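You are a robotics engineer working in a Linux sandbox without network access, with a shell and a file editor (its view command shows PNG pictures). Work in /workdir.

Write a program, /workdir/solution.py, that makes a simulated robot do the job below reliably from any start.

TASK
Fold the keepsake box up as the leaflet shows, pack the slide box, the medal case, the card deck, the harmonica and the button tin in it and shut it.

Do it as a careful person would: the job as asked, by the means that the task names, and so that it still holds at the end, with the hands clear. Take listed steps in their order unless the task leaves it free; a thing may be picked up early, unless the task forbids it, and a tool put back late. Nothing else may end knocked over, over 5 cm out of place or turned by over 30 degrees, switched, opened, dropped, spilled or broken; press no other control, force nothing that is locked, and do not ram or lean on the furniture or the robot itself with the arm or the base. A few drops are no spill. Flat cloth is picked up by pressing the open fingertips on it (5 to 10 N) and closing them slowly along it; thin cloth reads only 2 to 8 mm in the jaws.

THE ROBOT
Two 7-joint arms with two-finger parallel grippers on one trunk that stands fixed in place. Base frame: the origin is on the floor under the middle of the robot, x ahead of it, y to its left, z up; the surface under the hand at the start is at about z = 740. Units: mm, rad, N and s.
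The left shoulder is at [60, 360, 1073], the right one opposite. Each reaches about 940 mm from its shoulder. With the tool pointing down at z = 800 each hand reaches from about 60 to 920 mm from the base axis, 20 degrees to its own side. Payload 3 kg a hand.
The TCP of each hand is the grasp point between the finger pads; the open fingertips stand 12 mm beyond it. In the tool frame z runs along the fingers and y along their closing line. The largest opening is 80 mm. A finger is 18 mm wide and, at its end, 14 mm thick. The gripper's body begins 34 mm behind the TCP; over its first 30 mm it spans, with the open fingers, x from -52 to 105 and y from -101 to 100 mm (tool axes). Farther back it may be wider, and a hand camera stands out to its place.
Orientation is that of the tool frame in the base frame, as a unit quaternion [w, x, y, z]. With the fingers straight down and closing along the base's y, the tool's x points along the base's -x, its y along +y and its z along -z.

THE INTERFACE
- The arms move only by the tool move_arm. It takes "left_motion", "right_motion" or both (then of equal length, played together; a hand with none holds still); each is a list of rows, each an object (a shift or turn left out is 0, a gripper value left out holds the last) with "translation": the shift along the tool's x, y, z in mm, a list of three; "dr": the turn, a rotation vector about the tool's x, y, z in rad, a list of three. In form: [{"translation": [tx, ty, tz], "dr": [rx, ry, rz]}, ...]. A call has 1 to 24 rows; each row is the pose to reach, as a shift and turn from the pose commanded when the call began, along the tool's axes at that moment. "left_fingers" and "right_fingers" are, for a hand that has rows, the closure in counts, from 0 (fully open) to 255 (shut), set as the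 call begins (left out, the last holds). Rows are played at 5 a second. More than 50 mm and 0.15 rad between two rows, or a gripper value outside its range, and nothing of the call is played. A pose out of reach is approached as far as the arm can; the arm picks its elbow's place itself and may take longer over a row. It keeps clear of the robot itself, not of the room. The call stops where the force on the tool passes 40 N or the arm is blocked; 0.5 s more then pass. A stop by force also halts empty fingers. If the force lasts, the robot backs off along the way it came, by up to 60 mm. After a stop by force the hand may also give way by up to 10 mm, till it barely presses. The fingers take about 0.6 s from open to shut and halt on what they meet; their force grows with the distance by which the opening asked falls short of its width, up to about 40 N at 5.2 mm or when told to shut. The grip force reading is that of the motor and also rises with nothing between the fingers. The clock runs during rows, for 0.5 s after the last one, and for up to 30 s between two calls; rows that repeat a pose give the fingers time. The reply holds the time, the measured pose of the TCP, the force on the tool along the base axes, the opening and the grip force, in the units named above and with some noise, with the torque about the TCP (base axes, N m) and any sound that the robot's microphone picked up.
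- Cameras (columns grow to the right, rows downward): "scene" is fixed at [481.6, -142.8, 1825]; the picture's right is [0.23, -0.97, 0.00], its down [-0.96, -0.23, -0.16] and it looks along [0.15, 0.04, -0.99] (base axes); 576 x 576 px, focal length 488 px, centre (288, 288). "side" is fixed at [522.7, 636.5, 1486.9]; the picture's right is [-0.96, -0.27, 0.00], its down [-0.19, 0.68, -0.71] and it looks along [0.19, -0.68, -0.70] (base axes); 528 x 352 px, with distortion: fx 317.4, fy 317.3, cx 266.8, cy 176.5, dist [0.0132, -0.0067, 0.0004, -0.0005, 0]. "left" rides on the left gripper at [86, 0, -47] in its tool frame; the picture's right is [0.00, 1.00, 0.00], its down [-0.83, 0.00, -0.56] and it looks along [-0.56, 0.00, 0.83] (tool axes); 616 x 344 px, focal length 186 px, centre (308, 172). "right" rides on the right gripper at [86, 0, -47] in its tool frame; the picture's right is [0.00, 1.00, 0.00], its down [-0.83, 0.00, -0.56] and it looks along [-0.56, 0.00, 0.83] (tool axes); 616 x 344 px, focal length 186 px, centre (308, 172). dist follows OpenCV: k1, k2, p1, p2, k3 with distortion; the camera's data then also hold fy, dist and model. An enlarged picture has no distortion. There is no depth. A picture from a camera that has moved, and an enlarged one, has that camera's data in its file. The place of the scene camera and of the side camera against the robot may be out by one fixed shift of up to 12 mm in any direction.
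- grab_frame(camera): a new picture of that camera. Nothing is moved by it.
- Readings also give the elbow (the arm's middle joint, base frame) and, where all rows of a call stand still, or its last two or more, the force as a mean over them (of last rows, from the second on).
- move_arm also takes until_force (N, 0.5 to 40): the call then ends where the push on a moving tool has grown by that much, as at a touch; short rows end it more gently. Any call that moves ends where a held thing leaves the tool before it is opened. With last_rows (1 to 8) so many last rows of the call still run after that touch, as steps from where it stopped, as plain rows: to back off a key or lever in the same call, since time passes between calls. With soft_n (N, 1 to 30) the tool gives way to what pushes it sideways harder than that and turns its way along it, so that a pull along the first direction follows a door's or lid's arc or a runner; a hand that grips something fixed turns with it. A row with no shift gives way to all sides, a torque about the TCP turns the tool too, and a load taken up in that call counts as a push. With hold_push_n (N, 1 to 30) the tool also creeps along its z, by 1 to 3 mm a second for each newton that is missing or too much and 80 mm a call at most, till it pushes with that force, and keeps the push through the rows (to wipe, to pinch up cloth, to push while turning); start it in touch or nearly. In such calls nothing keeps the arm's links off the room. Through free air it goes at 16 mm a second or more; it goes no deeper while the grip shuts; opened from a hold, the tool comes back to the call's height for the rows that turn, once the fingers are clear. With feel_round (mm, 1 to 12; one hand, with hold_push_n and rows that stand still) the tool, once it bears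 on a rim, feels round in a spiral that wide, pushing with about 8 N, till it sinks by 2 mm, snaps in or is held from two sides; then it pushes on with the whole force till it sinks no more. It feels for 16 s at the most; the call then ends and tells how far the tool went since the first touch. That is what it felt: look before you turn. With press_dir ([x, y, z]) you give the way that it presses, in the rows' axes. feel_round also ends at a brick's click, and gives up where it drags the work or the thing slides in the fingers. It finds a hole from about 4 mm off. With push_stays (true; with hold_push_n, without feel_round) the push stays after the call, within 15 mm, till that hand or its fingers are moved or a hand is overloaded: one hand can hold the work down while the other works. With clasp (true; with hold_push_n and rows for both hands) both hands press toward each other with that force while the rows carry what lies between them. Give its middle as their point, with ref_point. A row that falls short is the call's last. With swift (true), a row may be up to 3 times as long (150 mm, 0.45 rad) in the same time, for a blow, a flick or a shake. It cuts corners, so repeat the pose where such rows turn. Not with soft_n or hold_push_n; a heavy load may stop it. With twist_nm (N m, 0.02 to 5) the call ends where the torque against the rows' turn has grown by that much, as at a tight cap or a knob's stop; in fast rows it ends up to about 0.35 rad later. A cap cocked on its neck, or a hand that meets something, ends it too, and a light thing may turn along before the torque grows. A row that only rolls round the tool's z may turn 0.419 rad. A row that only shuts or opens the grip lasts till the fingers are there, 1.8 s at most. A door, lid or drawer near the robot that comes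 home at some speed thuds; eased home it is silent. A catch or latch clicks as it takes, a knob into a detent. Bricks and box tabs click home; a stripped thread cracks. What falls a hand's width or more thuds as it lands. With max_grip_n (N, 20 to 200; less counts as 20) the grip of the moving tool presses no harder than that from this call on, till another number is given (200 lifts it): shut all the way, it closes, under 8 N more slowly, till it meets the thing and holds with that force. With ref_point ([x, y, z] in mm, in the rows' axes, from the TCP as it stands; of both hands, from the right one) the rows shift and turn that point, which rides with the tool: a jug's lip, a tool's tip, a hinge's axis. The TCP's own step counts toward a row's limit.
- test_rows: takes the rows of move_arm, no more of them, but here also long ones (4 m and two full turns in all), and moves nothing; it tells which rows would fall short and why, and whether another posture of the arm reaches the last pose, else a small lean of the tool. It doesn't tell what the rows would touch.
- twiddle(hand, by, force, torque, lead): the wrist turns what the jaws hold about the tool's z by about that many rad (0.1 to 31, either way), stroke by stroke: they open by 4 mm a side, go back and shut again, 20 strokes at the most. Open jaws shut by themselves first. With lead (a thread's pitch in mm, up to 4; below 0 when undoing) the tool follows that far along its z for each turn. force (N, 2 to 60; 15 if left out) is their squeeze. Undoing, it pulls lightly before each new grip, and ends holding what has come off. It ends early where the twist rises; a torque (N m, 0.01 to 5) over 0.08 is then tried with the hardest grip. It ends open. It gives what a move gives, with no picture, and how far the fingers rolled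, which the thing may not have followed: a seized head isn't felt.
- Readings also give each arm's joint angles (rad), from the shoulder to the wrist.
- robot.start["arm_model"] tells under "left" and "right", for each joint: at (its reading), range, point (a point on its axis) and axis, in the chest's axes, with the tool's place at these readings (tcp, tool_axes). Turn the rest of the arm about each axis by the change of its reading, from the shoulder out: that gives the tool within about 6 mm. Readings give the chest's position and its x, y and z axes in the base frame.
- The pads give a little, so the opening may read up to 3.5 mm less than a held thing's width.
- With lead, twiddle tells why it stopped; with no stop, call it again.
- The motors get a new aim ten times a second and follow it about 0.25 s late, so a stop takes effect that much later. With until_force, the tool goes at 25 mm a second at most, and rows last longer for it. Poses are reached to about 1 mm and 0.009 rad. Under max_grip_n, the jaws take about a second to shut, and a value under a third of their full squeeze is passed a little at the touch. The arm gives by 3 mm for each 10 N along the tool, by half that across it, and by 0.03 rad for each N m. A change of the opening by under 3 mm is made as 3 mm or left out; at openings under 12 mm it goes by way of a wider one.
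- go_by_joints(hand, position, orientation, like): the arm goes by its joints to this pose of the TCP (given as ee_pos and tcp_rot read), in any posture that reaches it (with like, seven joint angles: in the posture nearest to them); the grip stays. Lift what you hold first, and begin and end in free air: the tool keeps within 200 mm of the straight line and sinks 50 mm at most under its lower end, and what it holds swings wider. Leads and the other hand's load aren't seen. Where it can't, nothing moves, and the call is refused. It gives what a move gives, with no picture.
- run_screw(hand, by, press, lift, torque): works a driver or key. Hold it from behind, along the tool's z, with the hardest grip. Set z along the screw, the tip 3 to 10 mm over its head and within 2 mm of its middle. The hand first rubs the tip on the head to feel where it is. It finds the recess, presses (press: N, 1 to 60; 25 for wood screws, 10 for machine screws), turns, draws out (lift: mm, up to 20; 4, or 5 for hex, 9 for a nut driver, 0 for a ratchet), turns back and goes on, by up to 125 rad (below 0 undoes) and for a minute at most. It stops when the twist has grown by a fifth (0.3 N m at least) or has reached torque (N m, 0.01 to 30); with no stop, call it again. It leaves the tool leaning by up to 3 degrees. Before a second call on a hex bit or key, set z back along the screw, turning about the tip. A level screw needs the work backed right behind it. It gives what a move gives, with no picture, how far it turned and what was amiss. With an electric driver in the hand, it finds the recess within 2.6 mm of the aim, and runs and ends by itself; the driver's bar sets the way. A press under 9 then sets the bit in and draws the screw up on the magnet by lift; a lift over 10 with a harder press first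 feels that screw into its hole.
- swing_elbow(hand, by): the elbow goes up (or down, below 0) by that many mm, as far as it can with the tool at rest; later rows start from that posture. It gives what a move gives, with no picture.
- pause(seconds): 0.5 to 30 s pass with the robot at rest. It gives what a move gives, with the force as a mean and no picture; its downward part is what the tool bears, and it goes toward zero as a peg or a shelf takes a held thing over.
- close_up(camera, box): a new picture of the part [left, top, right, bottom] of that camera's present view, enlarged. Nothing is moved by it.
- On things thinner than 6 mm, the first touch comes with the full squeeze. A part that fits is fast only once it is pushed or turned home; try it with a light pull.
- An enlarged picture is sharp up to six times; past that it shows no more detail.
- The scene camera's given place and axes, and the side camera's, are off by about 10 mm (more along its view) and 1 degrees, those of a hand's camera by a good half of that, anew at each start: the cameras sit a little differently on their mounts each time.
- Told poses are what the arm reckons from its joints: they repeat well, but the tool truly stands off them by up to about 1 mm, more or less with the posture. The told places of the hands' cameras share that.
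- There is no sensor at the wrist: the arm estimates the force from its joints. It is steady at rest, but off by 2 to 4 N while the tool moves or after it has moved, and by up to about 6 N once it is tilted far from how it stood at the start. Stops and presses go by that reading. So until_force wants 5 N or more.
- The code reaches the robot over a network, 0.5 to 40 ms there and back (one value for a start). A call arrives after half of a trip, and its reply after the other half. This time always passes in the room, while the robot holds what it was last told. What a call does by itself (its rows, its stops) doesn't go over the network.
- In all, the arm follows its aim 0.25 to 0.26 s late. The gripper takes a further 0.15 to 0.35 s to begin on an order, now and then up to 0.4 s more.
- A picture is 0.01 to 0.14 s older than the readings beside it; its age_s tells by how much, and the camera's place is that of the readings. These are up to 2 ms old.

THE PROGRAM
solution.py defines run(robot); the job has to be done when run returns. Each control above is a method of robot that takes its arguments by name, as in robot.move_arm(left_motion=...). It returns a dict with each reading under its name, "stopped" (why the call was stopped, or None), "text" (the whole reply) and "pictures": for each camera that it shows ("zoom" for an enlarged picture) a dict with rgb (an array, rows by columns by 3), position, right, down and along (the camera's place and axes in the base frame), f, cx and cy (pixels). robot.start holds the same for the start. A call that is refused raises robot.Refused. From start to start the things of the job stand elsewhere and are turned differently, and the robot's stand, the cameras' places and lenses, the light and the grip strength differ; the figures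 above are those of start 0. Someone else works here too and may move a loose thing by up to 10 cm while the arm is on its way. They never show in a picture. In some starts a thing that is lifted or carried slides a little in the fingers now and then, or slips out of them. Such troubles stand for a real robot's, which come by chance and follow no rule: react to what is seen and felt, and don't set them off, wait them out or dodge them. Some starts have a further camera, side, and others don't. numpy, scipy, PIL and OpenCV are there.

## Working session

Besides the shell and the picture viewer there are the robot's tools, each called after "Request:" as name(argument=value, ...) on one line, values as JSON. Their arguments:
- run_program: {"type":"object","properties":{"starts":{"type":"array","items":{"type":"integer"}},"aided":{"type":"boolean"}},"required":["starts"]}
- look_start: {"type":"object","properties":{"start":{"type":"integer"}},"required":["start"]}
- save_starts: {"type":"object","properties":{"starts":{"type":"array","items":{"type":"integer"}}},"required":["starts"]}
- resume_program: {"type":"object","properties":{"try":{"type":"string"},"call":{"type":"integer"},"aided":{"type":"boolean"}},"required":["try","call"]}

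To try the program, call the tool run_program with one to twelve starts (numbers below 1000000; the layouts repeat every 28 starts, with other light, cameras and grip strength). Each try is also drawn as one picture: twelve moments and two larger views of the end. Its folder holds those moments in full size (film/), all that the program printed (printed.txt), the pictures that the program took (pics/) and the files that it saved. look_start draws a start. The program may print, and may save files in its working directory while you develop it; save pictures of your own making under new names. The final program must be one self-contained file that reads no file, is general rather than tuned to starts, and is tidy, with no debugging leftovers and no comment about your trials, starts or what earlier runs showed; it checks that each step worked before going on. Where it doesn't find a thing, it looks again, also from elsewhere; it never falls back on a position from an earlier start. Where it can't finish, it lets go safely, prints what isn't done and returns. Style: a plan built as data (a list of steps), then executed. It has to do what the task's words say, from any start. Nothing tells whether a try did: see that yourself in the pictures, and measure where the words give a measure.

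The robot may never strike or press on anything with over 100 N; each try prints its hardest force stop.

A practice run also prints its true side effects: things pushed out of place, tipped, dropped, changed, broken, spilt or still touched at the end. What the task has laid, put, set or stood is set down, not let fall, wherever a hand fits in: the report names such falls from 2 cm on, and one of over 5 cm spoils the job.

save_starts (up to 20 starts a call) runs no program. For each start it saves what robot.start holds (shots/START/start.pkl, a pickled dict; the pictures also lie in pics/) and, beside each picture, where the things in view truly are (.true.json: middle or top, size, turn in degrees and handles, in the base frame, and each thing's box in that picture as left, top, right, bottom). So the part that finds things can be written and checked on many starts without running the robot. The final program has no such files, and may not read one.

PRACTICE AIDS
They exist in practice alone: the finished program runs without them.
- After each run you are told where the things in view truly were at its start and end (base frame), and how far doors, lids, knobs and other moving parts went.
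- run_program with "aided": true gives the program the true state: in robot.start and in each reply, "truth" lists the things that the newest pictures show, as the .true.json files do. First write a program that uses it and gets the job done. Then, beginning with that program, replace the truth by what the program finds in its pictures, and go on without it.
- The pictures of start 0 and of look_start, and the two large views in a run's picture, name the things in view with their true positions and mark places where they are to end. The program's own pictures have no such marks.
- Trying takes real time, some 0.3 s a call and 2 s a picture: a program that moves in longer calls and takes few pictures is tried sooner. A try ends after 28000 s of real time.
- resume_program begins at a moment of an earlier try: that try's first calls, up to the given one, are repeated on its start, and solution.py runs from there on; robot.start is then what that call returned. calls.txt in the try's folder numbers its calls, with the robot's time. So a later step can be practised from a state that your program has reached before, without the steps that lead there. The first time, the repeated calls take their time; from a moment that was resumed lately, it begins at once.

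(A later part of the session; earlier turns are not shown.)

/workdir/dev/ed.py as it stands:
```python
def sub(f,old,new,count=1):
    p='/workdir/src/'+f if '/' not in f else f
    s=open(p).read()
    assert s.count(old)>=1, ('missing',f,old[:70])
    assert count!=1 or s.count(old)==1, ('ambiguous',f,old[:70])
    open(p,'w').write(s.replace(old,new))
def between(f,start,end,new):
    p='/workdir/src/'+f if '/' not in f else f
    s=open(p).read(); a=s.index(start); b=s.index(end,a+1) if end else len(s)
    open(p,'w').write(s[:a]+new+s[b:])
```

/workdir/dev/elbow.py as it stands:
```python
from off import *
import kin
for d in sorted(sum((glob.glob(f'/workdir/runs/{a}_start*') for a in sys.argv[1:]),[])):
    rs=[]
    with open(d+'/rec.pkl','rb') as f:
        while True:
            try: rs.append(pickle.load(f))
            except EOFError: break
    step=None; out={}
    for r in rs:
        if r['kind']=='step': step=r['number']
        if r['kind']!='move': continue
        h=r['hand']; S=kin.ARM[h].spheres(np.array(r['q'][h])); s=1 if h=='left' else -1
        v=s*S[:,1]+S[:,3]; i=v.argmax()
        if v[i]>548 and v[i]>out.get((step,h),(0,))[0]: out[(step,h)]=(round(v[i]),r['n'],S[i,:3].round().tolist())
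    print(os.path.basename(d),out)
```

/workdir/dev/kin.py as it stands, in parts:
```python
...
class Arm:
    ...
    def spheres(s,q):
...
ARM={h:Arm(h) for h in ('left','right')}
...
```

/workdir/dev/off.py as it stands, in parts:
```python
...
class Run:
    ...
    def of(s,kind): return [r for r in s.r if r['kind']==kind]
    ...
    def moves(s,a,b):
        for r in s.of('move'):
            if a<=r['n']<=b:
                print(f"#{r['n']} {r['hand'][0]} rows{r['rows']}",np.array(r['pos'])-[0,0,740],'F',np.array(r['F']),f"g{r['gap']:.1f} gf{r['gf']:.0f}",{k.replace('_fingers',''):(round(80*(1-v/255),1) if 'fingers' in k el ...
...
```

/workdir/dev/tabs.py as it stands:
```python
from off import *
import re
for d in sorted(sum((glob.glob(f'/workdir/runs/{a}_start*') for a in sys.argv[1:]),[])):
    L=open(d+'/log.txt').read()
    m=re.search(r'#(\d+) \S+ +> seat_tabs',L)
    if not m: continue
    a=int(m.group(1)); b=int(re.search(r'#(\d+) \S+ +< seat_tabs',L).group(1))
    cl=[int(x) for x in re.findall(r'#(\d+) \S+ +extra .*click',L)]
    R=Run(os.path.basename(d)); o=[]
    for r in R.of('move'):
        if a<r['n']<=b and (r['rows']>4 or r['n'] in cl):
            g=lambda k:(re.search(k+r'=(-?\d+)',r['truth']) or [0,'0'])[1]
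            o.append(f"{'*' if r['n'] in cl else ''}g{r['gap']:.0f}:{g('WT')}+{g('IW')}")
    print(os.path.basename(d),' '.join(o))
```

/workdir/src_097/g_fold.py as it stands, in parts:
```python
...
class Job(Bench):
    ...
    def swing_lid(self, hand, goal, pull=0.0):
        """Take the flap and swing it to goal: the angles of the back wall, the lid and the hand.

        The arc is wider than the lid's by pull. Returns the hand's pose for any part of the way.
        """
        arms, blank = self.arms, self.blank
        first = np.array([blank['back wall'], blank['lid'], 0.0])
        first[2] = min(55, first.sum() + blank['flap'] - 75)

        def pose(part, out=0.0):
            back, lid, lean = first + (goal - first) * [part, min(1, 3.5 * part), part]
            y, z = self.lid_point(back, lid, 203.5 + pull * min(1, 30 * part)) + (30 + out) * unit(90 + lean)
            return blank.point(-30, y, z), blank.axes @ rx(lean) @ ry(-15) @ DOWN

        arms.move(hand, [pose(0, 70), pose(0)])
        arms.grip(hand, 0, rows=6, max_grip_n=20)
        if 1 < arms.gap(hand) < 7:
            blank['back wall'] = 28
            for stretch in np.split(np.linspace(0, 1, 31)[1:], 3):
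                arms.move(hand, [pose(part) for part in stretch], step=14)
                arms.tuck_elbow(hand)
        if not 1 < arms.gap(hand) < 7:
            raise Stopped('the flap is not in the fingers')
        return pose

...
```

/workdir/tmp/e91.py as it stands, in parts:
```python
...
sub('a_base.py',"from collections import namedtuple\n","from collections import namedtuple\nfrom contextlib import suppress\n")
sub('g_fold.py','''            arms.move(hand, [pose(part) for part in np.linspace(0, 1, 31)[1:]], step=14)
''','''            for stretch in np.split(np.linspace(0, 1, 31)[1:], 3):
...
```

```bash
cd /workdir/dev; python3 tabs.py 097; python3 jumps.py 097 | cut -c1-200 | head -40; python3 elbow.py 097 | cut -c1-200 | head -30
```

```text
097_start0 g34:97+52 g25:89+72 g12:70+110 *g12:80+100 g32:90+89
097_start1 g34:98+53 g27:94+66 g12:77+103 *g12:80+100 g32:91+88
097_start10 g35:98+53 g27:93+67 *g12:80+101 g32:91+88
097_start11 g35:98+52 g28:94+65 g18:71+101 *g12:80+100 g32:90+89
097_start13 g36:97+54 g21:75+93 *g12:80+100 g32:91+89
097_start3 g35:97+55 g27:94+66 g23:80+84 g12:78+103 *g12:80+100 g32:91+89
097_start32 g35:98+51 g27:95+64 g18:71+100 *g12:80+100 g32:91+88
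097_start33 g36:97+53 g24:81+83 *g12:80+100 g32:90+89
097_start34 g34:98+52 g27:94+65 g12:77+103 *g12:80+101 g32:91+89
097_start36 g35:98+52 g23:79+86 *g12:80+101 g32:90+89
097_start40 g35:98+52 g27:93+67 *g12:80+100 g32:91+88
097_start9 g36:10+134 g28:23+132 g26:28+131 g24:33+130 g12:56+123 g12:60+119 g15:62+110 *g10:81+100 g10:80+100 g13:81+98 g32:87+92
080_start0 83 left [612.4 226.8 755. ] g 79.2 [ 678. -171.   12.] -> [653. -69.   7.] 
080_start0 100 left [611.6 226.7 755.2] g 79.2 [652. -68.   7.] -> [640. -31.   6.] 
      080_start12 harmonica 61 68 [511. 193. -77.] [494. 141. -76.] 55
      081_start0 medal case 42 52 [ 750.  326. -110.] [784. 426. 180.] 106
      081_start0 slide box 55 65 [614. 346. 165.] [ 620.  455. -180.] 109
      081_start5 medal case 42 52 [684. 371. -71.] [633. 454.   0.] 97
      082_start0 medal case 56 66 [ 750.  326. -110.] [ 785.  424. -180.] 104
      082_start0 slide box 69 79 [614. 346. 165.] [ 619.  455. -180.] 109
082_start12 731 left [350.3 409.7 969. ] g 27.0 [594. -48.  -1.] -> [ 371. -346.   20.] 
082_start12 735 right [346.  260.4 866.3] g 0.0 [ 371. -346.   20.] -> [ 363. -344.   10.] 
      082_start3 harmonica 56 66 [ 734. -314.  112.] [ 678. -400. -180.] 103
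      082_start5 medal case 56 66 [684. 371. -71.] [634. 455.   0.] 98
      085_start0 medal case 56 66 [ 750.  326. -110.] [801. 395. 180.] 86
      085_start0 harmonica 1020 1029 [ 729. -497.   48.] [ 679. -449.   48.] 69
      085_start10 slide box 1042 1051 [656. 464.  52.] [745. 455.  51.] 89
      085_start10 button tin 1090 1101 [ 883. -291. -138.] [ 803. -296. -138.] 80
      085_start12 button tin 1071 1082 [907. 398. -85.] [805. 391. -85.] 102
      085_start3 harmonica 56 66 [ 734. -314.  112.] [ 738. -326.  179.] 13
      085_start3 card deck 69 79 [ 598. -293.  -10.] [ 589. -340.    0.] 48
      085_start3 button tin 1113 1125 [ 853. -152. -177.] [ 780. -171. -177.] 75
      087_start1 medal case 57 67 [760. 401. 126.] [ 754.  456. -180.] 55
      087_start1 medal case 1115 1150 [ 673. -165.   90.] [ 659. -166.   85.] 14
      087_start1 harmonica 1115 1150 [ 596. -136.    0.] [ 584. -131.   -5.] 13
      087_start1 slide box 1115 1150 [ 668. -248.  -91.] [ 647. -250.  -96.] 21
      087_start1 card deck 1115 1150 [ 592. -242.    0.] [ 571. -237.   -5.] 22
      087_start1 button tin 1115 1150 [ 589. -180.  177.] [ 573. -175.  171.] 17
      087_start2 slide box 62 72 [ 736.  324. -146.] [799. 410. 180.] 107
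      087_start2 medal case 1014 1026 [ 879.  244. -155.] [ 798.  255. -155.] 82
      087_start2 harmonica 1045 1057 [ 862. -377. -111.] [ 805. -378. -111.] 57
      087_start4 button tin 56 66 [ 616. -288. -158.] [ 695. -340.  172.] 95
      087_start6 medal case 1002 1011 [ 788.  392. -133.] [ 759.  327. -134.] 71
      087_start7 slide box 56 66 [607. 364. 142.] [605. 472. 180.] 108
      087_start7 medal case 1025 1037 [ 882.  461. -152.] [ 800.  451. -152.] 83
      087_start7 button tin 1127 1139 [ 903. -253.   36.] [ 797. -267.   36.] 107
      087_start7 card deck 1168 1203 [ 582. -241.    0.] [ 569. -238.   -4.] 13
087_start8 255 right [674.2 -31.7 770. ] g 36.7 [592. -32.  -2.] -> [560. -25.  -5.] STOP
      087_start8 slide box 1054 1066 [ 917.  392. -144.] [ 882.  447. -148.] 65
      087_start8 slide box 1069 1081 [ 882.  447. -148.] [ 802.  438. -148.] 81
      088_start0 medal case 56 66 [ 750.  326. -110.] [ 800.  395. -180.] 85
      088_start10 medal case 935 944 [811. 419. -10.] [813. 346.  -8.] 73
097_start0 {(4, 'left'): (596, 76, [532.0, 541.0, 968.0]), (5, 'left'): (589, 80, [527.0, 534.0, 1077.0]), (19, 'left'): (557, 1066, [706.0, 502.0, 1027.0]), (20, 'right'): (596, 1090, [624.0, -541.0,
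097_start1 {(4, 'left'): (566, 62, [658.0, 511.0, 967.0]), (5, 'left'): (567, 67, [658.0, 512.0, 1077.0]), (19, 'left'): (567, 940, [659.0, 512.0, 1057.0]), (24, 'left'): (552, 1096, [295.0, 487.0, 12
097_start10 {(21, 'left'): (575, 1010, [558.0, 520.0, 1057.0]), (22, 'right'): (608, 1037, [545.0, -578.0, 858.0]), (24, 'left'): (553, 1108, [278.0, 488.0, 1286.0]), (26, 'right'): (606, 1141, [217.0
097_start11 {(4, 'left'): (587, 63, [602.0, 532.0, 966.0]), (5, 'left'): (585, 67, [600.0, 530.0, 1076.0]), (19, 'left'): (593, 1043, [726.0, 538.0, 1059.0]), (21, 'left'): (577, 1095, [600.0, 522.0, 
097_start13 {(19, 'left'): (610, 1144, [672.0, 555.0, 1057.0]), (21, 'left'): (587, 1219, [546.0, 532.0, 1057.0]), (23, 'right'): (564, 1269, [778.0, -534.0, 817.0]), (24, 'left'): (560, 1307, [296.0,
097_start3 {(19, 'left'): (668, 1088, [742.0, 638.0, 923.0]), (21, 'left'): (597, 1136, [453.0, 542.0, 1059.0]), (24, 'left'): (557, 1234, [295.0, 492.0, 1264.0]), (26, 'right'): (589, 1268, [213.0, -
097_start32 {(21, 'left'): (608, 1027, [523.0, 588.0, 900.0]), (24, 'left'): (553, 1114, [279.0, 488.0, 1285.0]), (26, 'right'): (567, 1147, [202.0, -502.0, 1335.0])}
097_start33 {(4, 'left'): (575, 76, [515.0, 545.0, 815.0]), (5, 'left'): (575, 80, [515.0, 545.0, 925.0]), (19, 'left'): (568, 1043, [584.0, 513.0, 1058.0]), (21, 'left'): (576, 1120, [516.0, 546.0, 9
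097_start34 {(20, 'right'): (584, 1180, [590.0, -529.0, 1026.0]), (21, 'left'): (593, 1197, [554.0, 563.0, 925.0]), (24, 'left'): (551, 1304, [276.0, 486.0, 1289.0]), (26, 'right'): (605, 1337, [215.0
097_start36 {(19, 'left'): (624, 954, [614.0, 569.0, 990.0]), (24, 'left'): (552, 1110, [293.0, 487.0, 1270.0]), (26, 'right'): (596, 1144, [211.0, -531.0, 1312.0])}
097_start40 {(4, 'right'): (591, 74, [679.0, -561.0, 862.0]), (5, 'right'): (591, 80, [680.0, -561.0, 945.0]), (20, 'right'): (575, 984, [528.0, -545.0, 835.0]), (22, 'right'): (590, 1032, [680.0, -56
097_start9 {(4, 'left'): (579, 76, [583.0, 524.0, 969.0]), (5, 'left'): (579, 80, [581.0, 524.0, 1076.0]), (19, 'left'): (562, 1111, [707.0, 507.0, 1058.0]), (21, 'left'): (579, 1165, [582.0, 524.0, 9
```

```bash
cd /workdir/dev; cat elbow.py; python3 -c "
from off import *
R=Run('097_start3')
R.moves(1255,1300)
for r in R.of('move'):
    if 1255<=r['n']<=1300: print(r['n'], {k:np.round(v,2).tolist() for k,v in r.items() if 'elbow' in k or 'joint' in k or k=='q'})
" | cut -c1-220; sed -n '/STEP 27/,/STEP 28/p' ../runs/097_start3/log.txt | cut -c1-300
```

```text
from off import *
import kin
for d in sorted(sum((glob.glob(f'/workdir/runs/{a}_start*') for a in sys.argv[1:]),[])):
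    rs=[]
    with open(d+'/rec.pkl','rb') as f:
        while True:
            try: rs.append(pickle.load(f))
            except EOFError: break
    step=None; out={}
    for r in rs:
        if r['kind']=='step': step=r['number']
        if r['kind']!='move': continue
        h=r['hand']; S=kin.ARM[h].spheres(np.array(r['q'][h])); s=1 if h=='left' else -1
        v=s*S[:,1]+S[:,3]; i=v.argmax()
        if v[i]>548 and v[i]>out.get((step,h),(0,))[0]: out[(step,h)]=(round(v[i]),r['n'],S[i,:3].round().tolist())
    print(os.path.basename(d),out)
#1255 r rows15 [ 618.9 -307.8   50.1] F [-0.6  4.4  3.6] g9.4 gf22 {} T 618 -204 0 FW=90 WT=91 IW=90 NS=91 nfe=90 nbe=86 FS=90 ffe=90 fbe=87 
#1256 r rows4 [ 619.  -307.9   49.3] F [-0.3  2.7 -0.8] g36.4 gf0 {'max_grip_n': 200, 'right': 36.1} T 618 -205 0 FW=89 WT=90 IW=89 NS=91 nfe=90 nbe=86 FS=90 ffe=90 fbe=87 
#1257 r rows1 [ 619.2 -308.    89.8] F [ 1.   3.1 -0.1] g36.4 gf0 {} T 618 -205 0 FW=89 WT=90 IW=89 NS=91 nfe=90 nbe=86 FS=90 ffe=90 fbe=87 
#1258 r rows1 [ 619.3 -307.8  128.6] F [-1.2  1.  -1.2] g36.4 gf0 {} T 618 -205 0 FW=89 WT=90 IW=89 NS=91 nfe=90 nbe=86 FS=90 ffe=90 fbe=87 
#1261 r rows8 [ 418.7 -145.4  270.6] F [-0.3  1.6  0.4] g50.3 gf0 {'right': 49.9} T 618 -205 0 FW=89 WT=90 IW=89 BW=24 LID=-1 NS=91 nfe=90 nbe=86 NW=95 
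#1264 r rows11 [591.9 131.7 133.5] F [-2.4  3.7 -0.6] g50.3 gf0 {} T 618 -205 0 BW=24 LID=-1 FL=54 NS=91 nbe=86 NW=95 FS=90 fbe=87 FWg=96 
#1265 r rows6 [592.4 131.6 133.4] F [-0.8  2.   0.6] g2.9 gf20 {'max_grip_n': 20, 'right': 0.0} T 618 -206 0 BW=25 LID=-1 FL=68 NS=91 nbe=86 NW=95 FS=90 fbe=87 FWg=96 
#1266 r rows10 [590.9  53.  225.8] F [-1.5  3.9 -0.3] g2.9 gf20 {} T 618 -205 0 BW=48 LID=4 FL=56 NS=90 nbe=87 NW=95 FS=90 fbe=87 FWg=96 
#1267 r rows10 [590.6 -41.4 269.5] F [-1.9  3.9 -0.5] g2.9 gf20 {} T 618 -205 0 BW=68 LID=7 FL=49 NS=90 nbe=88 NW=95 FS=90 fbe=88 FWg=96 
#1268 r rows10 [ 590.  -138.1  275.7] F [-1.6  1.4 -0.7] g2.9 gf21 {} T 618 -207 0 tilt1 WT=90 BW=87 LID=8 FL=44 NS=90 nbe=89 NW=95 fbe=89 FWg=96 STOP
#1269 l rows4 [349.8 409.2 230.2] F [-2.3  0.2 -2.9] g80.1 gf0 {'max_grip_n': 200, 'left': 80.0} T 618 -210 0 tilt1 WT=90 BW=86 LID=8 FL=44 NS=90 nbe=89 NW=95 fbe=89 FWg=96 
#1270 r rows4 [ 589.7 -138.3  275.7] F [-1.4  2.5 -0.2] g79.9 gf0 {'max_grip_n': 200, 'right': 80.0} T 618 -210 0 WT=90 IW=89 BW=18 LID=-3 NS=90 nbe=86 NW=95 FS=90 fbe=87 
#1271 r rows0 [ 350.  -410.1  229.6] F [-1.2  0.8  1. ] g79.9 gf0 {'joints': 1} T 618 -210 0 FW=89 WT=90 IW=89 FL=53 NS=90 nfe=90 nbe=86 NW=95 ffe=90 
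#1272 r rows7 [ 418.6 -146.3  270.7] F [-1.8  1.   0. ] g50.0 gf0 {'right': 49.9} T 618 -210 0 FW=89 WT=90 IW=89 BW=18 LID=-3 NS=90 nfe=90 nbe=86 NW=95 
#1275 r rows11 [591.8 142.6  99.8] F [-0.7  2.6  0.9] g50.0 gf0 {} T 618 -210 0 BW=18 LID=-3 FL=53 NS=90 nbe=86 NW=95 FS=90 fbe=87 FWg=96 
#1276 r rows6 [592.3 142.4 100.1] F [-0.8  2.8  1.2] g2.9 gf20 {'max_grip_n': 20, 'right': 0.0} T 618 -210 0 BW=20 LID=-3 FL=67 NS=90 nbe=86 NW=95 FS=90 fbe=87 FWg=96 
#1277 r rows18 [591.3  64.8 212.9] F [-2.3  2.3 -1.6] g2.9 gf20 {} T 618 -207 0 BW=47 LID=1 FL=54 NS=90 nbe=87 NW=95 FS=90 fbe=87 FWg=96 
#1278 r rows10 [589.8 -34.9 266.9] F [-2.2  4.8 -1.5] g2.9 gf20 {} T 617 -204 0 tilt1 BW=69 LID=4 FL=47 NS=90 nbe=88 NW=95 FS=90 fbe=88 FWg=96 
#1279 r rows10 [ 589.7 -143.5  275.8] F [-3.8  3.8 -1.5] g2.9 gf20 {} T 618 -208 0 tilt2 WT=90 BW=88 LID=7 FL=42 NS=90 nbe=90 NW=95 fbe=90 FWg=96 STOP
#1280 l rows4 [349.6 409.5 230.1] F [-2.1 -0.2 -2.4] g80.1 gf0 {'max_grip_n': 200, 'left': 80.0} T 618 -210 0 tilt2 WT=90 BW=88 LID=7 FL=43 NS=90 nbe=90 NW=95 fbe=90 FWg=96 
#1281 r rows4 [ 589.6 -144.3  275.5] F [-0.3  0.9  2.5] g79.9 gf0 {'max_grip_n': 200, 'right': 80.0} T 618 -213 0 WT=90 IW=89 BW=19 LID=-3 NS=90 nbe=86 NW=95 FS=90 fbe=87 
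#1282 r rows0 [ 350.  -410.1  229.7] F [0.5 0.9 1.2] g79.9 gf0 {'joints': 1} T 618 -213 0 FW=89 WT=90 IW=89 FL=50 NS=90 nfe=90 nbe=86 NW=95 ffe=90 
#1283 r rows7 [ 418.7 -152.6  272.5] F [-2.   0.7  1.9] g50.0 gf0 {'right': 49.9} T 618 -213 0 FW=89 WT=90 IW=89 BW=19 LID=-3 NS=90 nfe=90 nbe=86 NW=95 
#1286 r rows11 [589.8 138.8 105.2] F [-2.3  0.5  0.8] g50.0 gf0 {} T 618 -213 0 BW=19 LID=-3 FL=50 NS=90 nbe=86 NW=95 FS=90 fbe=87 FWg=96 
#1287 r rows6 [589.7 138.7 105.3] F [-2.3  1.6  1.3] g2.9 gf21 {'max_grip_n': 20, 'right': 0.0} T 618 -211 0 BW=21 LID=-3 FL=67 NS=90 nbe=86 NW=95 FS=90 fbe=87 FWg=96 
#1288 r rows18 [589.8  60.5 215.4] F [-1.6  3.9 -1.2] g2.9 gf20 {} T 618 -209 0 BW=48 LID=1 FL=54 NS=90 nbe=87 NW=95 FS=90 fbe=87 FWg=96 
#1289 r rows10 [589.1 -37.8 266.7] F [-1.2  3.  -2.3] g2.9 gf20 {} T 618 -206 0 tilt1 BW=70 LID=4 FL=48 NS=90 nbe=88 NW=95 FS=90 fbe=88 FWg=96 
#1290 r rows10 [ 588.7 -150.1  274.4] F [-1.4  2.9 -1.5] g2.9 gf20 {} T 618 -208 0 tilt1 WT=90 BW=90 LID=7 FL=42 NS=90 nbe=90 NW=95 fbe=90 FWg=96 
#1291 r rows0 [ 589.5 -150.7  274. ] F [-2.1  1.1 -1.8] g2.9 gf20 {'joints': 1} T 618 -211 0 tilt1 WT=90 BW=90 LID=7 FL=42 NS=90 nbe=90 NW=95 fbe=90 FWg=96 
#1292 l rows14 [554.   18.4 131.3] F [-1.1  0.3 -2.6] g0.0 gf25 {'left': 0.0} T 618 -214 0 tilt1 WT=90 BW=89 LID=7 FL=43 NS=90 nbe=90 NW=95 fbe=90 FWg=96 
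#1293 l rows11 [553.8 -97.8 113.3] F [-0.5 -0.4 -2.4] g0.0 gf26 {} T 618 -214 0 tilt1 BW=89 LID=7 FL=43 NS=90 nbe=90 NW=95 FS=90 fbe=90 FWg=96 
#1295 r rows4 [ 589.4 -150.   274.1] F [-1.3  1.7  0.9] g59.7 gf0 {'max_grip_n': 200, 'right': 59.9} T 618 -215 0 BW=89 LID=6 FL=45 NS=90 nbe=90 NW=95 FS=90 fbe=90 FWg=96 
#1296 r rows2 [ 588.9 -193.3  309.6] F [-2.4  2.5 -0.1] g79.6 gf0 {'right': 80.0} T 618 -215 0 BW=89 LID=6 FL=45 NS=90 nbe=90 NW=95 FS=90 fbe=90 FWg=96 
#1297 r rows7 [ 578.1 -304.9  271.9] F [-2.3  3.7 -0.7] g79.6 gf0 {} T 618 -215 0 BW=89 LID=6 FL=45 NS=90 nbe=90 NW=95 FS=90 fbe=90 FWg=96 
#1300 r rows2 [ 577.8 -304.6  324.6] F [-1.4  3.4  0.6] g79.6 gf0 {} T 618 -215 0 BW=89 LID=6 FL=45 NS=90 nbe=90 NW=95 FS=90 fbe=90 FWg=96 
#1299 1751s STEP 27 bring the lid down and tuck its flap in (real 2342)
#1319 1783s   measure ok [0.94, 0.87] 0.2s at 618 -228 -0.8 err 0.2 -4.6 0.2 | FW=93/nan WT=93/nan IW=90/nan BW=81/87 LID=90/85 FL=87/91 NS=85/nan nfe=89/90 nbe=87/89 NW=95/95 FS=93/90 ffe=88/nan fbe=83/89 FWg=97/96
#1319 1783s STEP 28 press the lid shut (real 2409)Traceback (most recent call last):
  File "<string>", line 6, in <module>
    if 1255<=r['n']<=1300: print(r['n'], {k:np.round(v,2).tolist() for k,v in r.items() if 'elbow' in k or 'joint' in k or k=='q'})
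                                            ~~~~~~~~^^^^^
    return _wrapfunc(a, 'round', decimals=decimals, out=out)
    return _wrapit(obj, method, *args, **kwds)
    result = getattr(arr, method)(*args, **kwds)
TypeError: unsupported operand type(s) for *: 'dict' and 'float'
```

```bash
cd /workdir/dev; sed -n 1,80p kin.py; python3 -c "
from off import *
import kin
R=Run('097_start3')
for r in R.of('move'):
    if 1261<=r['n']<=1330 and r['hand']=='right':
        q=np.array(r['q']['right']); S=kin.ARM['right'].spheres(q); v=-S[:,1]+S[:,3]; i=v.argmax()
        print(r['n'], q.round(2).tolist(), round(v[i]), i, S[i].round().tolist())
" | cut -c1-220
```

```text
import numpy as np,pickle
from scipy.spatial.transform import Rotation as Rot
np.set_printoptions(precision=2,suppress=True,linewidth=160)
def rz(a): return Rot.from_euler('z',a,degrees=True).as_matrix()
def rv(axis,a):
    axis=np.array(axis,float); return Rot.from_rotvec(axis/np.linalg.norm(axis)*np.radians(a)).as_matrix()
DOWN=np.diag([-1.,1.,-1.])
M=pickle.load(open('/workdir/shots/0/start.pkl','rb'))['arm_model']
def rod(a,t):
    K=np.array([[0,-a[2],a[1]],[a[2],0,-a[0]],[-a[1],a[0],0]]); return np.eye(3)+np.sin(t)*K+(1-np.cos(t))*K@K
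class Arm:
    def __init__(s,h):
        m=M[h]; s.q0=np.array(m['at']); s.lim=np.array(m['range']); s.pt=np.array(m['point'])+[0,0,1073]; s.ax=np.array(m['axis']); s.ax/=np.linalg.norm(s.ax,axis=1)[:,None]
        s.tcp=np.array(m['tcp'])+[0,0,1073]; s.T=np.array(m['tool_axes']).T; s.h=h
    def fk(s,q):
        R=np.eye(3);t=np.zeros(3);P=[];A=[]
        for i in range(7):
            P.append(R@s.pt[i]+t);A.append(R@s.ax[i])
            Ri=rod(s.ax[i],q[i]-s.q0[i]); t=t+R@(s.pt[i]-Ri@s.pt[i]); R=R@Ri
        return R@s.tcp+t,R@s.T,np.array(P),np.array(A)
    def ik(s,p,R,q,it=60,null=0.15):
        q=np.array(q,float); mid=s.lim.mean(1); half=(s.lim[:,1]-s.lim[:,0])/2
        for k in range(it):
            t,T,P,A=s.fk(q)
            e=np.r_[(p-t)/300,Rot.from_matrix(R@T.T).as_rotvec()]
            J=np.vstack([np.cross(A,t-P).T/300,A.T])
            Ji=J.T@np.linalg.inv(J@J.T+1e-3*np.eye(6))
            g=-((q-mid)/half)**5*(null if k<it-12 else 0)*3
            dq=Ji@e+(np.eye(7)-Ji@J)@g
            dq*=min(1,0.4/max(abs(dq).max(),1e-9))
            q=np.clip(q+dq,s.lim[:,0],s.lim[:,1])
        t,T,P,A=s.fk(q)
        err=np.linalg.norm(p-t)+300*Rot.from_matrix(R@T.T).magnitude()
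        return q,err,np.minimum(q-s.lim[:,0],s.lim[:,1]-q)
    def spheres(s,q):
        t,T,P,A=s.fk(q); S=[]
        def cap(a,b,r):
            for u in np.linspace(0,1,max(2,int(np.linalg.norm(b-a)/30))): S.append(np.r_[a+(b-a)*u,r])
        cap(P[1],P[2],65);cap(P[3]-A[3]*50,P[3]+A[3]*50,65)
        e=P[4]-A[4]*np.sign(A[4]@(P[4]-P[3]))*384
        cap(e,P[4],62); cap(P[5]-A[5]*70,P[5]+A[5]*70,55)
        cap(t-T[:,2]*260,t-T[:,2]*130,52)
        for z in (-55,-75): cap(t+T@[0,-75,z],t+T@[0,75,z],30)
        cap(t+T@[90,0,-50],t+T@[20,0,-95],20);cap(t+T@[-38,0,-55],t+T@[-38,0,-85],18)
        return np.array(S)
ARM={h:Arm(h) for h in ('left','right')}
def clearance(ql,qr):
    a=ARM['left'].spheres(ql);b=ARM['right'].spheres(qr)
    D=np.linalg.norm(a[:,None,:3]-b[None,:,:3],axis=2)-a[:,None,3]-b[None,:,3]
    i,j=np.unravel_index(D.argmin(),D.shape); return D.min(),a[i,:3],b[j,:3]
if __name__=='__main__':
    for h,q,p in (('left',[0.634, 0.73, 0.12, 1.51, -0.103, 0.906, 0.979],[591.4, -115.5, 875.8]),('right',[-0.159, 1.326, 0.935, 0.766, -0.929, 1.346, 0.248],[839.1, -197.5, 856.7])):
        print(ARM[h].fk(q)[0],p)
    print(clearance([0.634, 0.73, 0.12, 1.51, -0.103, 0.906, 0.979],[-0.159, 1.326, 0.935, 0.766, -0.929, 1.346, 0.248]))
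    A=ARM['right']
    # min joint margin (deg) for right arm, tilt about y (outward +) and tilt about x (lean to the right +)
    for y in (-250,-100,50):
      for x in (470,620,780):
        print('pos',x,y)
        for tx in (0,25,45):
            row=[]
            for ty in (-60,-45,-30,-15,0,15,30,45,60):
                R=rv([1,0,0],tx)@rv([0,1,0],-ty)@DOWN
                q,e,m=A.ik(np.array([x,y,760.]),R,A.q0)
                row.append('  x ' if e>3 else f'{np.degrees(m[:6].min()):3.0f}{"abcdefg"[m[:6].argmin()]}')
            print('  lean',tx,' '.join(row))
1261 [0.28, -0.32, 0.26, 2.57, 0.1, 0.88, 0.47] 455 10 [56.0, -390.0, 1402.0, 65.0]
1264 [0.56, 0.7, 0.24, 1.64, -0.51, 0.65, 1.12] 425 0 [60.0, -360.0, 1073.0, 65.0]
1265 [0.56, 0.7, 0.24, 1.64, -0.51, 0.65, 1.12] 425 0 [60.0, -360.0, 1073.0, 65.0]
1266 [0.2, 0.39, 0.47, 2.02, -0.21, 0.38, 0.82] 425 0 [60.0, -360.0, 1073.0, 65.0]
1267 [-0.55, 0.28, 1.1, 2.26, 0.49, 0.25, 0.12] 470 9 [133.0, -405.0, 1377.0, 65.0]
1268 [-1.2, 0.55, 1.57, 2.39, 0.69, 0.25, -0.28] 589 10 [213.0, -524.0, 1316.0, 65.0]
1270 [-1.2, 0.55, 1.57, 2.4, 0.69, 0.25, -0.28] 589 10 [213.0, -524.0, 1316.0, 65.0]
1271 [-0.03, -0.69, -0.17, 2.98, -0.14, 0.85, -0.07] 529 25 [258.0, -474.0, 1177.0, 55.0]
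1272 [0.29, -0.32, 0.25, 2.57, 0.09, 0.89, 0.47] 455 10 [57.0, -390.0, 1402.0, 65.0]
1275 [0.62, 0.82, 0.23, 1.49, -0.6, 0.82, 1.17] 425 0 [60.0, -360.0, 1073.0, 65.0]
1276 [0.62, 0.82, 0.23, 1.48, -0.6, 0.82, 1.17] 425 0 [60.0, -360.0, 1073.0, 65.0]
1277 [0.28, 0.44, 0.41, 1.95, -0.35, 0.48, 0.94] 425 0 [60.0, -360.0, 1073.0, 65.0]
1278 [-0.44, 0.26, 1.0, 2.25, 0.41, 0.26, 0.2] 459 9 [132.0, -394.0, 1379.0, 65.0]
1279 [-1.22, 0.54, 1.58, 2.39, 0.72, 0.28, -0.32] 588 10 [209.0, -523.0, 1318.0, 65.0]
1281 [-1.22, 0.54, 1.58, 2.4, 0.72, 0.27, -0.31] 588 10 [209.0, -523.0, 1319.0, 65.0]
1282 [-0.03, -0.69, -0.17, 2.98, -0.15, 0.85, -0.06] 529 25 [258.0, -474.0, 1177.0, 55.0]
1283 [0.29, -0.34, 0.23, 2.58, 0.1, 0.88, 0.45] 459 10 [51.0, -394.0, 1402.0, 65.0]
1286 [0.61, 0.79, 0.23, 1.52, -0.58, 0.79, 1.15] 425 0 [60.0, -360.0, 1073.0, 65.0]
1287 [0.61, 0.79, 0.22, 1.52, -0.58, 0.79, 1.16] 425 0 [60.0, -360.0, 1073.0, 65.0]
1288 [0.26, 0.42, 0.42, 1.97, -0.31, 0.46, 0.91] 425 0 [60.0, -360.0, 1073.0, 65.0]
1289 [-0.44, 0.24, 1.0, 2.25, 0.47, 0.28, 0.14] 458 9 [129.0, -393.0, 1380.0, 65.0]
1290 [-1.23, 0.48, 1.57, 2.38, 0.87, 0.35, -0.44] 575 10 [201.0, -510.0, 1331.0, 65.0]
1291 [-1.16, 0.21, 1.46, 2.34, 1.2, 0.55, -0.63] 508 10 [180.0, -443.0, 1369.0, 65.0]
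1295 [-1.15, 0.22, 1.46, 2.34, 1.2, 0.55, -0.63] 508 10 [181.0, -443.0, 1369.0, 65.0]
1296 [-1.63, 0.24, 1.84, 2.35, 1.03, 0.63, -0.51] 532 10 [146.0, -467.0, 1373.0, 65.0]
1297 [-1.94, 0.02, 2.05, 2.24, -0.02, 0.91, 0.12] 471 10 [145.0, -406.0, 1389.0, 65.0]
1300 [-1.99, 0.14, 2.13, 2.17, -0.13, 1.05, 0.21] 503 10 [131.0, -438.0, 1386.0, 65.0]
1301 [-2.01, -0.44, 2.28, 1.68, 0.22, 1.22, 0.23] 425 0 [60.0, -360.0, 1073.0, 65.0]
1302 [-2.03, -0.51, 2.32, 1.76, 0.26, 1.09, 0.21] 425 0 [60.0, -360.0, 1073.0, 65.0]
1303 [-2.1, -0.46, 2.25, 1.94, 0.26, 0.95, 0.05] 425 0 [60.0, -360.0, 1073.0, 65.0]
1305 [-2.27, -0.6, 2.35, 2.03, 0.36, 0.73, -0.11] 425 0 [60.0, -360.0, 1073.0, 65.0]
1306 [-2.2, -0.65, 2.32, 2.0, 0.33, 0.75, -0.02] 425 0 [60.0, -360.0, 1073.0, 65.0]
1307 [-2.27, -0.61, 2.39, 2.01, 0.42, 0.74, -0.12] 425 0 [60.0, -360.0, 1073.0, 65.0]
1308 [-2.35, -0.58, 2.45, 2.02, 0.51, 0.73, -0.22] 425 0 [60.0, -360.0, 1073.0, 65.0]
1309 [-2.37, -0.58, 2.45, 2.01, 0.65, 0.76, -0.34] 425 0 [60.0, -360.0, 1073.0, 65.0]
1310 [-2.37, -0.6, 2.43, 2.01, 0.76, 0.79, -0.43] 425 0 [60.0, -360.0, 1073.0, 65.0]
1311 [-2.37, -0.62, 2.41, 2.0, 0.88, 0.84, -0.52] 425 0 [60.0, -360.0, 1073.0, 65.0]
1312 [-2.39, -0.66, 2.4, 1.98, 0.99, 0.89, -0.61] 425 0 [60.0, -360.0, 1073.0, 65.0]
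1313 [-2.4, -0.68, 2.4, 1.97, 1.05, 0.92, -0.66] 431 29 [654.0, -379.0, 1075.0, 52.0]
1314 [-2.4, -0.71, 2.39, 1.96, 1.1, 0.94, -0.7] 437 29 [654.0, -385.0, 1067.0, 52.0]
1315 [-2.39, -0.73, 2.36, 1.96, 1.12, 0.97, -0.71] 440 29 [655.0, -388.0, 1065.0, 52.0]
1316 [-2.27, -0.53, 2.2, 1.98, 0.92, 1.07, -0.55] 440 29 [655.0, -388.0, 1175.0, 52.0]
1317 [-1.25, -0.3, 1.4, 2.57, 0.48, 0.68, -0.25] 425 0 [60.0, -360.0, 1073.0, 65.0]
1320 [-2.12, -0.66, 2.25, 2.12, 0.79, 0.74, -0.38] 425 0 [60.0, -360.0, 1073.0, 65.0]
1321 [-2.18, -0.71, 2.33, 2.1, 0.84, 0.69, -0.41] 425 0 [60.0, -360.0, 1073.0, 65.0]
1323 [-2.07, -0.61, 2.19, 2.13, 0.74, 0.77, -0.35] 425 0 [60.0, -360.0, 1073.0, 65.0]
1327 [-1.25, -0.3, 1.38, 2.57, 0.47, 0.68, -0.24] 426 33 [496.0, -396.0, 976.0, 30.0]
1330 [-0.03, -0.69, -0.17, 2.98, -0.14, 0.85, -0.06] 528 25 [258.0, -473.0, 1177.0, 55.0]
```

```bash
cd /workdir/dev; python3 - <<'E'
from ed import *
sub('g_fold.py',"for stretch in np.split(np.linspace(0, 1, 31)[1:], 3):","for stretch in np.split(np.linspace(0, 1, 31)[1:], 10):")
E
python3 -c "
from off import *
R=Run('097_start34'); R.moves(1196,1250)
" | cut -c1-170; awk '/^#119[0-9] /,/^#126[0-9] /' ../runs/097_start34/log.txt | cut -c1-200
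```

```text
#1196 r rows0 [ 349.7 -410.2  229.2] F [-1.2 -0.5 -0.4] g33.3 gf0 {'joints': 1} T 594 -23 0 FW=89 WT=91 IW=89 FL=56 nfe=90 nbe=81 NW=95 FWg=98 
#1197 l rows7 [568.8 489.3 109.5] F [ 0.7  1.4 -0.8] g71.7 gf0 {'left': 72.2} T 594 -23 0 FW=89 WT=91 FL=56 nfe=90 nbe=81 NW=95 FWg=98 
#1200 l rows2 [567.6 487.8  42.5] F [-0.6  0.1  0.7] g71.7 gf0 {} T 594 -23 0 WT=91 FL=56 nfe=90 nbe=81 NW=95 fbe=86 FWg=98 
#1201 l rows5 [567.7 487.8  20.9] F [-0.8  1.1  1.3] g71.7 gf0 {'until_force': 9} T 594 -23 0 WT=91 FL=56 nfe=90 nbe=81 NW=95 fbe=86 FWg=98 
#1202 l rows6 [567.7 488.   21. ] F [-0.7  1.1  1.3] g53.7 gf19 {'max_grip_n': 20, 'left': 0.0} T 594 -23 0 WT=91 FL=56 nfe=90 nbe=81 NW=95 fbe=86 FWg=98 
#1203 l rows2 [566.9 488.2  35.8] F [-0.4  2.  -0.7] g53.7 gf19 {} T 594 -23 0 WT=91 FL=56 nfe=90 nbe=81 NW=95 fbe=86 FWg=98 
#1204 l rows2 [567.  487.9  79.8] F [ 0.4  1.6 -2.7] g53.7 gf19 {} T 594 -23 0 WT=91 FL=56 nfe=90 nbe=81 NW=95 fbe=86 FWg=98 
#1205 l rows13 [592.9 -23.7  83.5] F [-0.1  1.2 -1.3] g53.7 gf19 {} T 594 -23 0 FW=89 WT=91 IW=89 NS=91 nfe=90 nbe=81 FS=90 ffe=90 fbe=86 
#1208 l rows12 [632.  -62.3  83.7] F [ 0.3  1.2 -0.8] g53.7 gf19 {} T 594 -23 0 FW=89 WT=91 IW=89 NS=91 nfe=90 nbe=81 FS=90 ffe=90 fbe=86 
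#1213 l rows1 [631.5 -62.2  83.6] F [ 0.9  1.2 -0.7] g53.7 gf20 {} T 594 -23 0 FW=89 WT=91 IW=89 NS=91 nfe=90 nbe=81 FS=90 ffe=90 fbe=86 
#1214 l rows13 [631.6 -61.7  24.2] F [ 0.2  0.6 -1. ] g53.7 gf20 {'until_force': 7} T 594 -23 0 FW=89 WT=91 IW=89 NS=91 nfe=90 FS=90 ffe=90 fbe=86 STOP
#1215 l rows4 [631.6 -61.7  24.2] F [ 0.2  0.7 -1. ] g61.5 gf0 {'max_grip_n': 200, 'left': 61.2} T 594 -23 0 FW=89 WT=91 IW=89 NS=91 nfe=90 FS=90 ffe=90 fbe=86 
#1216 l rows4 [632.3 -62.1 123.2] F [-0.6  1.9 -2.5] g61.5 gf0 {} T 594 -23 0 FW=89 WT=91 IW=89 NS=91 nfe=90 nbe=81 FS=90 ffe=90 fbe=86 
#1219 l rows1 [632.4 -62.6 130.1] F [-0.2  0.8 -1.5] g61.5 gf0 {} T 594 -23 0 FW=89 WT=91 IW=89 NS=91 nfe=90 nbe=81 FS=90 ffe=90 fbe=86 
#1220 l rows0 [349.7 410.4 230. ] F [ 1.3  2.  -0.9] g61.5 gf0 {'joints': 1} T 594 -23 0 FW=89 WT=91 IW=89 FL=56 nfe=90 nbe=81 NW=95 FWg=98 
#1221 r rows7 [ 544.4 -382.4  110. ] F [-0.1 -0.1 -1.5] g73.4 gf0 {'right': 74.0} T 594 -23 0 FW=89 WT=91 IW=89 FL=56 NS=91 nfe=90 NW=95 ffe=90 
#1224 r rows3 [ 542.9 -382.8   42.6] F [-1.4 -1.5 -1.4] g73.4 gf0 {} T 594 -23 0 FW=89 WT=91 IW=89 FL=56 NS=91 nfe=90 NW=95 ffe=90 
#1225 r rows5 [ 542.4 -383.5   20.6] F [ 0.7 -0.2 -0.9] g73.4 gf0 {'until_force': 9} T 594 -23 0 FW=89 WT=91 IW=89 FL=56 NS=91 nfe=90 NW=95 ffe=90 
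#1226 r rows6 [ 542.3 -383.5   20.6] F [ 0.4  0.  -0.5] g55.8 gf19 {'max_grip_n': 20, 'right': 0.0} T 594 -23 0 FW=89 WT=91 IW=89 FL=56 NS=91 nfe=90 NW=95 ffe=90 
#1227 r rows2 [ 542.6 -383.5   35.8] F [ 1.5 -2.6 -0.6] g55.8 gf19 {} T 594 -23 0 FW=89 WT=91 IW=89 FL=56 NS=91 nfe=90 NW=95 ffe=90 
#1228 r rows2 [ 542.9 -383.1   79.8] F [0.7 0.1 0.9] g47.6 gf0 {} T 594 -23 0 FW=89 WT=91 IW=89 FL=56 NS=91 nfe=90 NW=95 ffe=90 STOP
#1229 r rows1 [ 542.8 -383.2   80. ] F [ 0.3 -0.1  0.8] g16.7 gf0 {} T 594 -23 0 FW=89 WT=91 IW=89 FL=56 NS=91 nfe=90 NW=95 ffe=90 
#1230 r rows10 [593.6 -23.2  83.3] F [ 2.1  0.2 -0.9] g0.0 gf0 {} T 594 -23 0 FW=89 WT=91 IW=89 NS=91 nfe=90 nbe=81 FS=90 ffe=90 fbe=86 
#1233 r rows2 [554.7 -59.1  84.3] F [0.6 0.7 0.4] g0.0 gf0 {} T 594 -23 0 FW=89 WT=91 IW=89 NS=91 nfe=90 nbe=81 FS=90 ffe=90 fbe=86 
#1236 r rows1 [554.5 -58.5 105.5] F [ 1.2 -0.5 -1.1] g0.0 gf0 {} T 594 -23 0 FW=89 WT=91 IW=89 NS=91 nfe=90 nbe=81 FS=90 ffe=90 fbe=86 
#1237 r rows9 [ 482.3 -383.3  200.4] F [ 0.1 -0.6 -2.8] g0.0 gf0 {'right': 0.0} T 594 -23 0 FW=89 WT=91 IW=89 FL=56 NS=91 nfe=90 NW=95 ffe=90 
#1240 r rows7 [ 541.7 -383.8  111. ] F [-0.9 -0.5 -0.3] g73.4 gf0 {'right': 74.0} T 594 -23 0 FW=89 WT=91 IW=89 FL=56 NS=91 nfe=90 NW=95 ffe=90 
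#1243 r rows3 [ 541.7 -381.8   42.4] F [ 0.1 -0.4  1.1] g73.4 gf0 {} T 594 -23 0 FW=89 WT=91 IW=89 FL=56 NS=91 nfe=90 NW=95 ffe=90 
#1244 r rows5 [ 541.5 -381.9   20.5] F [-0.1 -1.   0.2] g73.4 gf0 {'until_force': 9} T 594 -23 0 FW=89 WT=91 IW=89 FL=56 NS=91 nfe=90 NW=95 ffe=90 
#1245 r rows6 [ 541.5 -381.9   20.4] F [ 0.  -1.1 -0.2] g55.8 gf19 {'max_grip_n': 20, 'right': 0.0} T 594 -23 0 FW=89 WT=91 IW=89 FL=56 NS=91 nfe=90 NW=95 ffe=90 
#1246 r rows2 [ 541.5 -381.9   35.3] F [-0.9 -1.6 -1.7] g55.8 gf19 {} T 594 -23 0 FW=89 WT=91 IW=89 FL=56 NS=91 nfe=90 NW=95 ffe=90 
#1247 r rows2 [ 541.  -381.5   79.7] F [ 0.  -2.1 -1.2] g55.8 gf20 {} T 594 -23 0 FW=89 WT=91 IW=89 FL=56 NS=91 nfe=90 NW=95 ffe=90 
#1248 r rows10 [594.5 -23.4  84. ] F [ 0.4 -0.3 -1.2] g55.8 gf19 {} T 594 -23 0 FW=89 WT=91 IW=89 NS=91 nfe=90 nbe=81 FS=90 ffe=90 fbe=86 
#1192 1656s  < lower True T 594 -23 0 FW=89 WT=91 IW=89 NS=91 nfe=90 nbe=81 FS=90 fbe=86
#1194 1657s   sight harmonica ok [557.7  48.8  -0.8] err [-3.3  2.8 -0.8] [0.86]
#1194 1657s STEP 21 pack the slide box (real 2120)
#1199 1664s   sight slide box ok [566.9 488.2  12. ] err [-1.1  1.2  0. ] [0.97]
#1199 1664s  > take left slide box
#1202 1668s  < take True T 594 -23 0 WT=91 FL=56 nfe=90 nbe=81 NW=95 fbe=86 FWg=98
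#1210 1679s   measure ok [0.97] 0.1s at 594 -23 0.2 err -0.2 -0.5 0.2 | FW=90/89 WT=92/91 IW=90/89 FL=53/nan NS=91/91 nfe=84/90 nbe=87/81 NW=94/nan FS=92/90 ffe=85/90 fbe=86/86 FWg=100/nan
#1210 1679s  > is_centred left slide box
#1212 1680s  < is_centred T 594 -23 0 FW=89 WT=91 IW=89 NS=91 nfe=90 nbe=81 FS=90 ffe=90 fbe=86
#1213 1681s  > lower left slide box
#1214 1684s   STOP move_arm stopped in row 13 (left hand): the force on the tool passed its limit at 40 N (the readings are | T 594 -23 0 FW=89 WT=91 IW=89 NS=91 nfe=90 FS=90 ffe=90 fbe=86
#1216 1687s  < lower True T 594 -23 0 FW=89 WT=91 IW=89 NS=91 nfe=90 nbe=81 FS=90 ffe=90 fbe=86
#1218 1688s   sight slide box ok [631.8 -62.4  90. ] err [ 0.8 -0.4  0. ] [1.01]
#1218 1688s STEP 22 pack the card deck (real 2160)
#1223 1695s   sight card deck ok [ 542.3 -383.2  132. ] err [ 0.3  0.8 -1. ] [0.96]
#1223 1695s  > take right card deck
#1226 1701s  < take True T 594 -23 0 FW=89 WT=91 IW=89 FL=56 NS=91 nfe=90 NW=95 ffe=90
#1228 1703s   STOP move_arm stopped in row 2 (right hand): the held thing left the tool; the commanded pose is now the meas | T 594 -23 0 FW=89 WT=91 IW=89 FL=56 NS=91 nfe=90 NW=95 ffe=90
#1235 1709s   measure ok [0.97] 0.0s at 594 -23 0.2 err -0.4 0.2 0.2 | FW=89/89 WT=92/91 IW=90/89 FL=53/nan NS=88/91 nfe=84/90 nbe=87/81 NW=94/nan FS=93/90 ffe=85/90 fbe=86/86 FWg=100/nan
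#1235 1709s  > seek card deck
#1239 1714s   sight card deck ok [ 541.9 -383.4  -48. ] err [ 0.9  0.6 -1. ] [0.99]
#1239 1714s  < seek T 594 -23 0 FW=89 WT=91 IW=89 FL=56 NS=91 nfe=90 NW=95 ffe=90
#1242 1717s   sight card deck ok [ 540.9 -382.1  132.8] err [-0.1  1.9 -0.2] [0.96]
#1242 1717s  > take right card deck
#1245 1722s  < take True T 594 -23 0 FW=89 WT=91 IW=89 FL=56 NS=91 nfe=90 NW=95 ffe=90
#1253 1731s   measure ok [0.98] 0.1s at 594 -23 0.2 err -0.1 0.0 0.2 | FW=89/89 WT=92/91 IW=90/89 FL=53/nan NS=88/91 nfe=84/90 nbe=87/81 NW=94/nan FS=93/90 ffe=85/90 fbe=85/86 FWg=100/nan
#1253 1731s  > is_centred right card deck
#1255 1732s  < is_centred T 594 -23 0 FW=89 WT=91 IW=89 NS=91 nfe=90 nbe=81 FS=90 ffe=90 fbe=86
#1256 1733s  > lower right card deck
#1259 1740s  < lower True T 594 -23 0 FW=89 WT=91 IW=89 NS=91 nfe=90 nbe=81 FS=90 ffe=90 fbe=86
#1261 1741s   sight card deck ok [555.5 -56.2   0. ] err [-1.5  0.8  0. ] [0.95]
```

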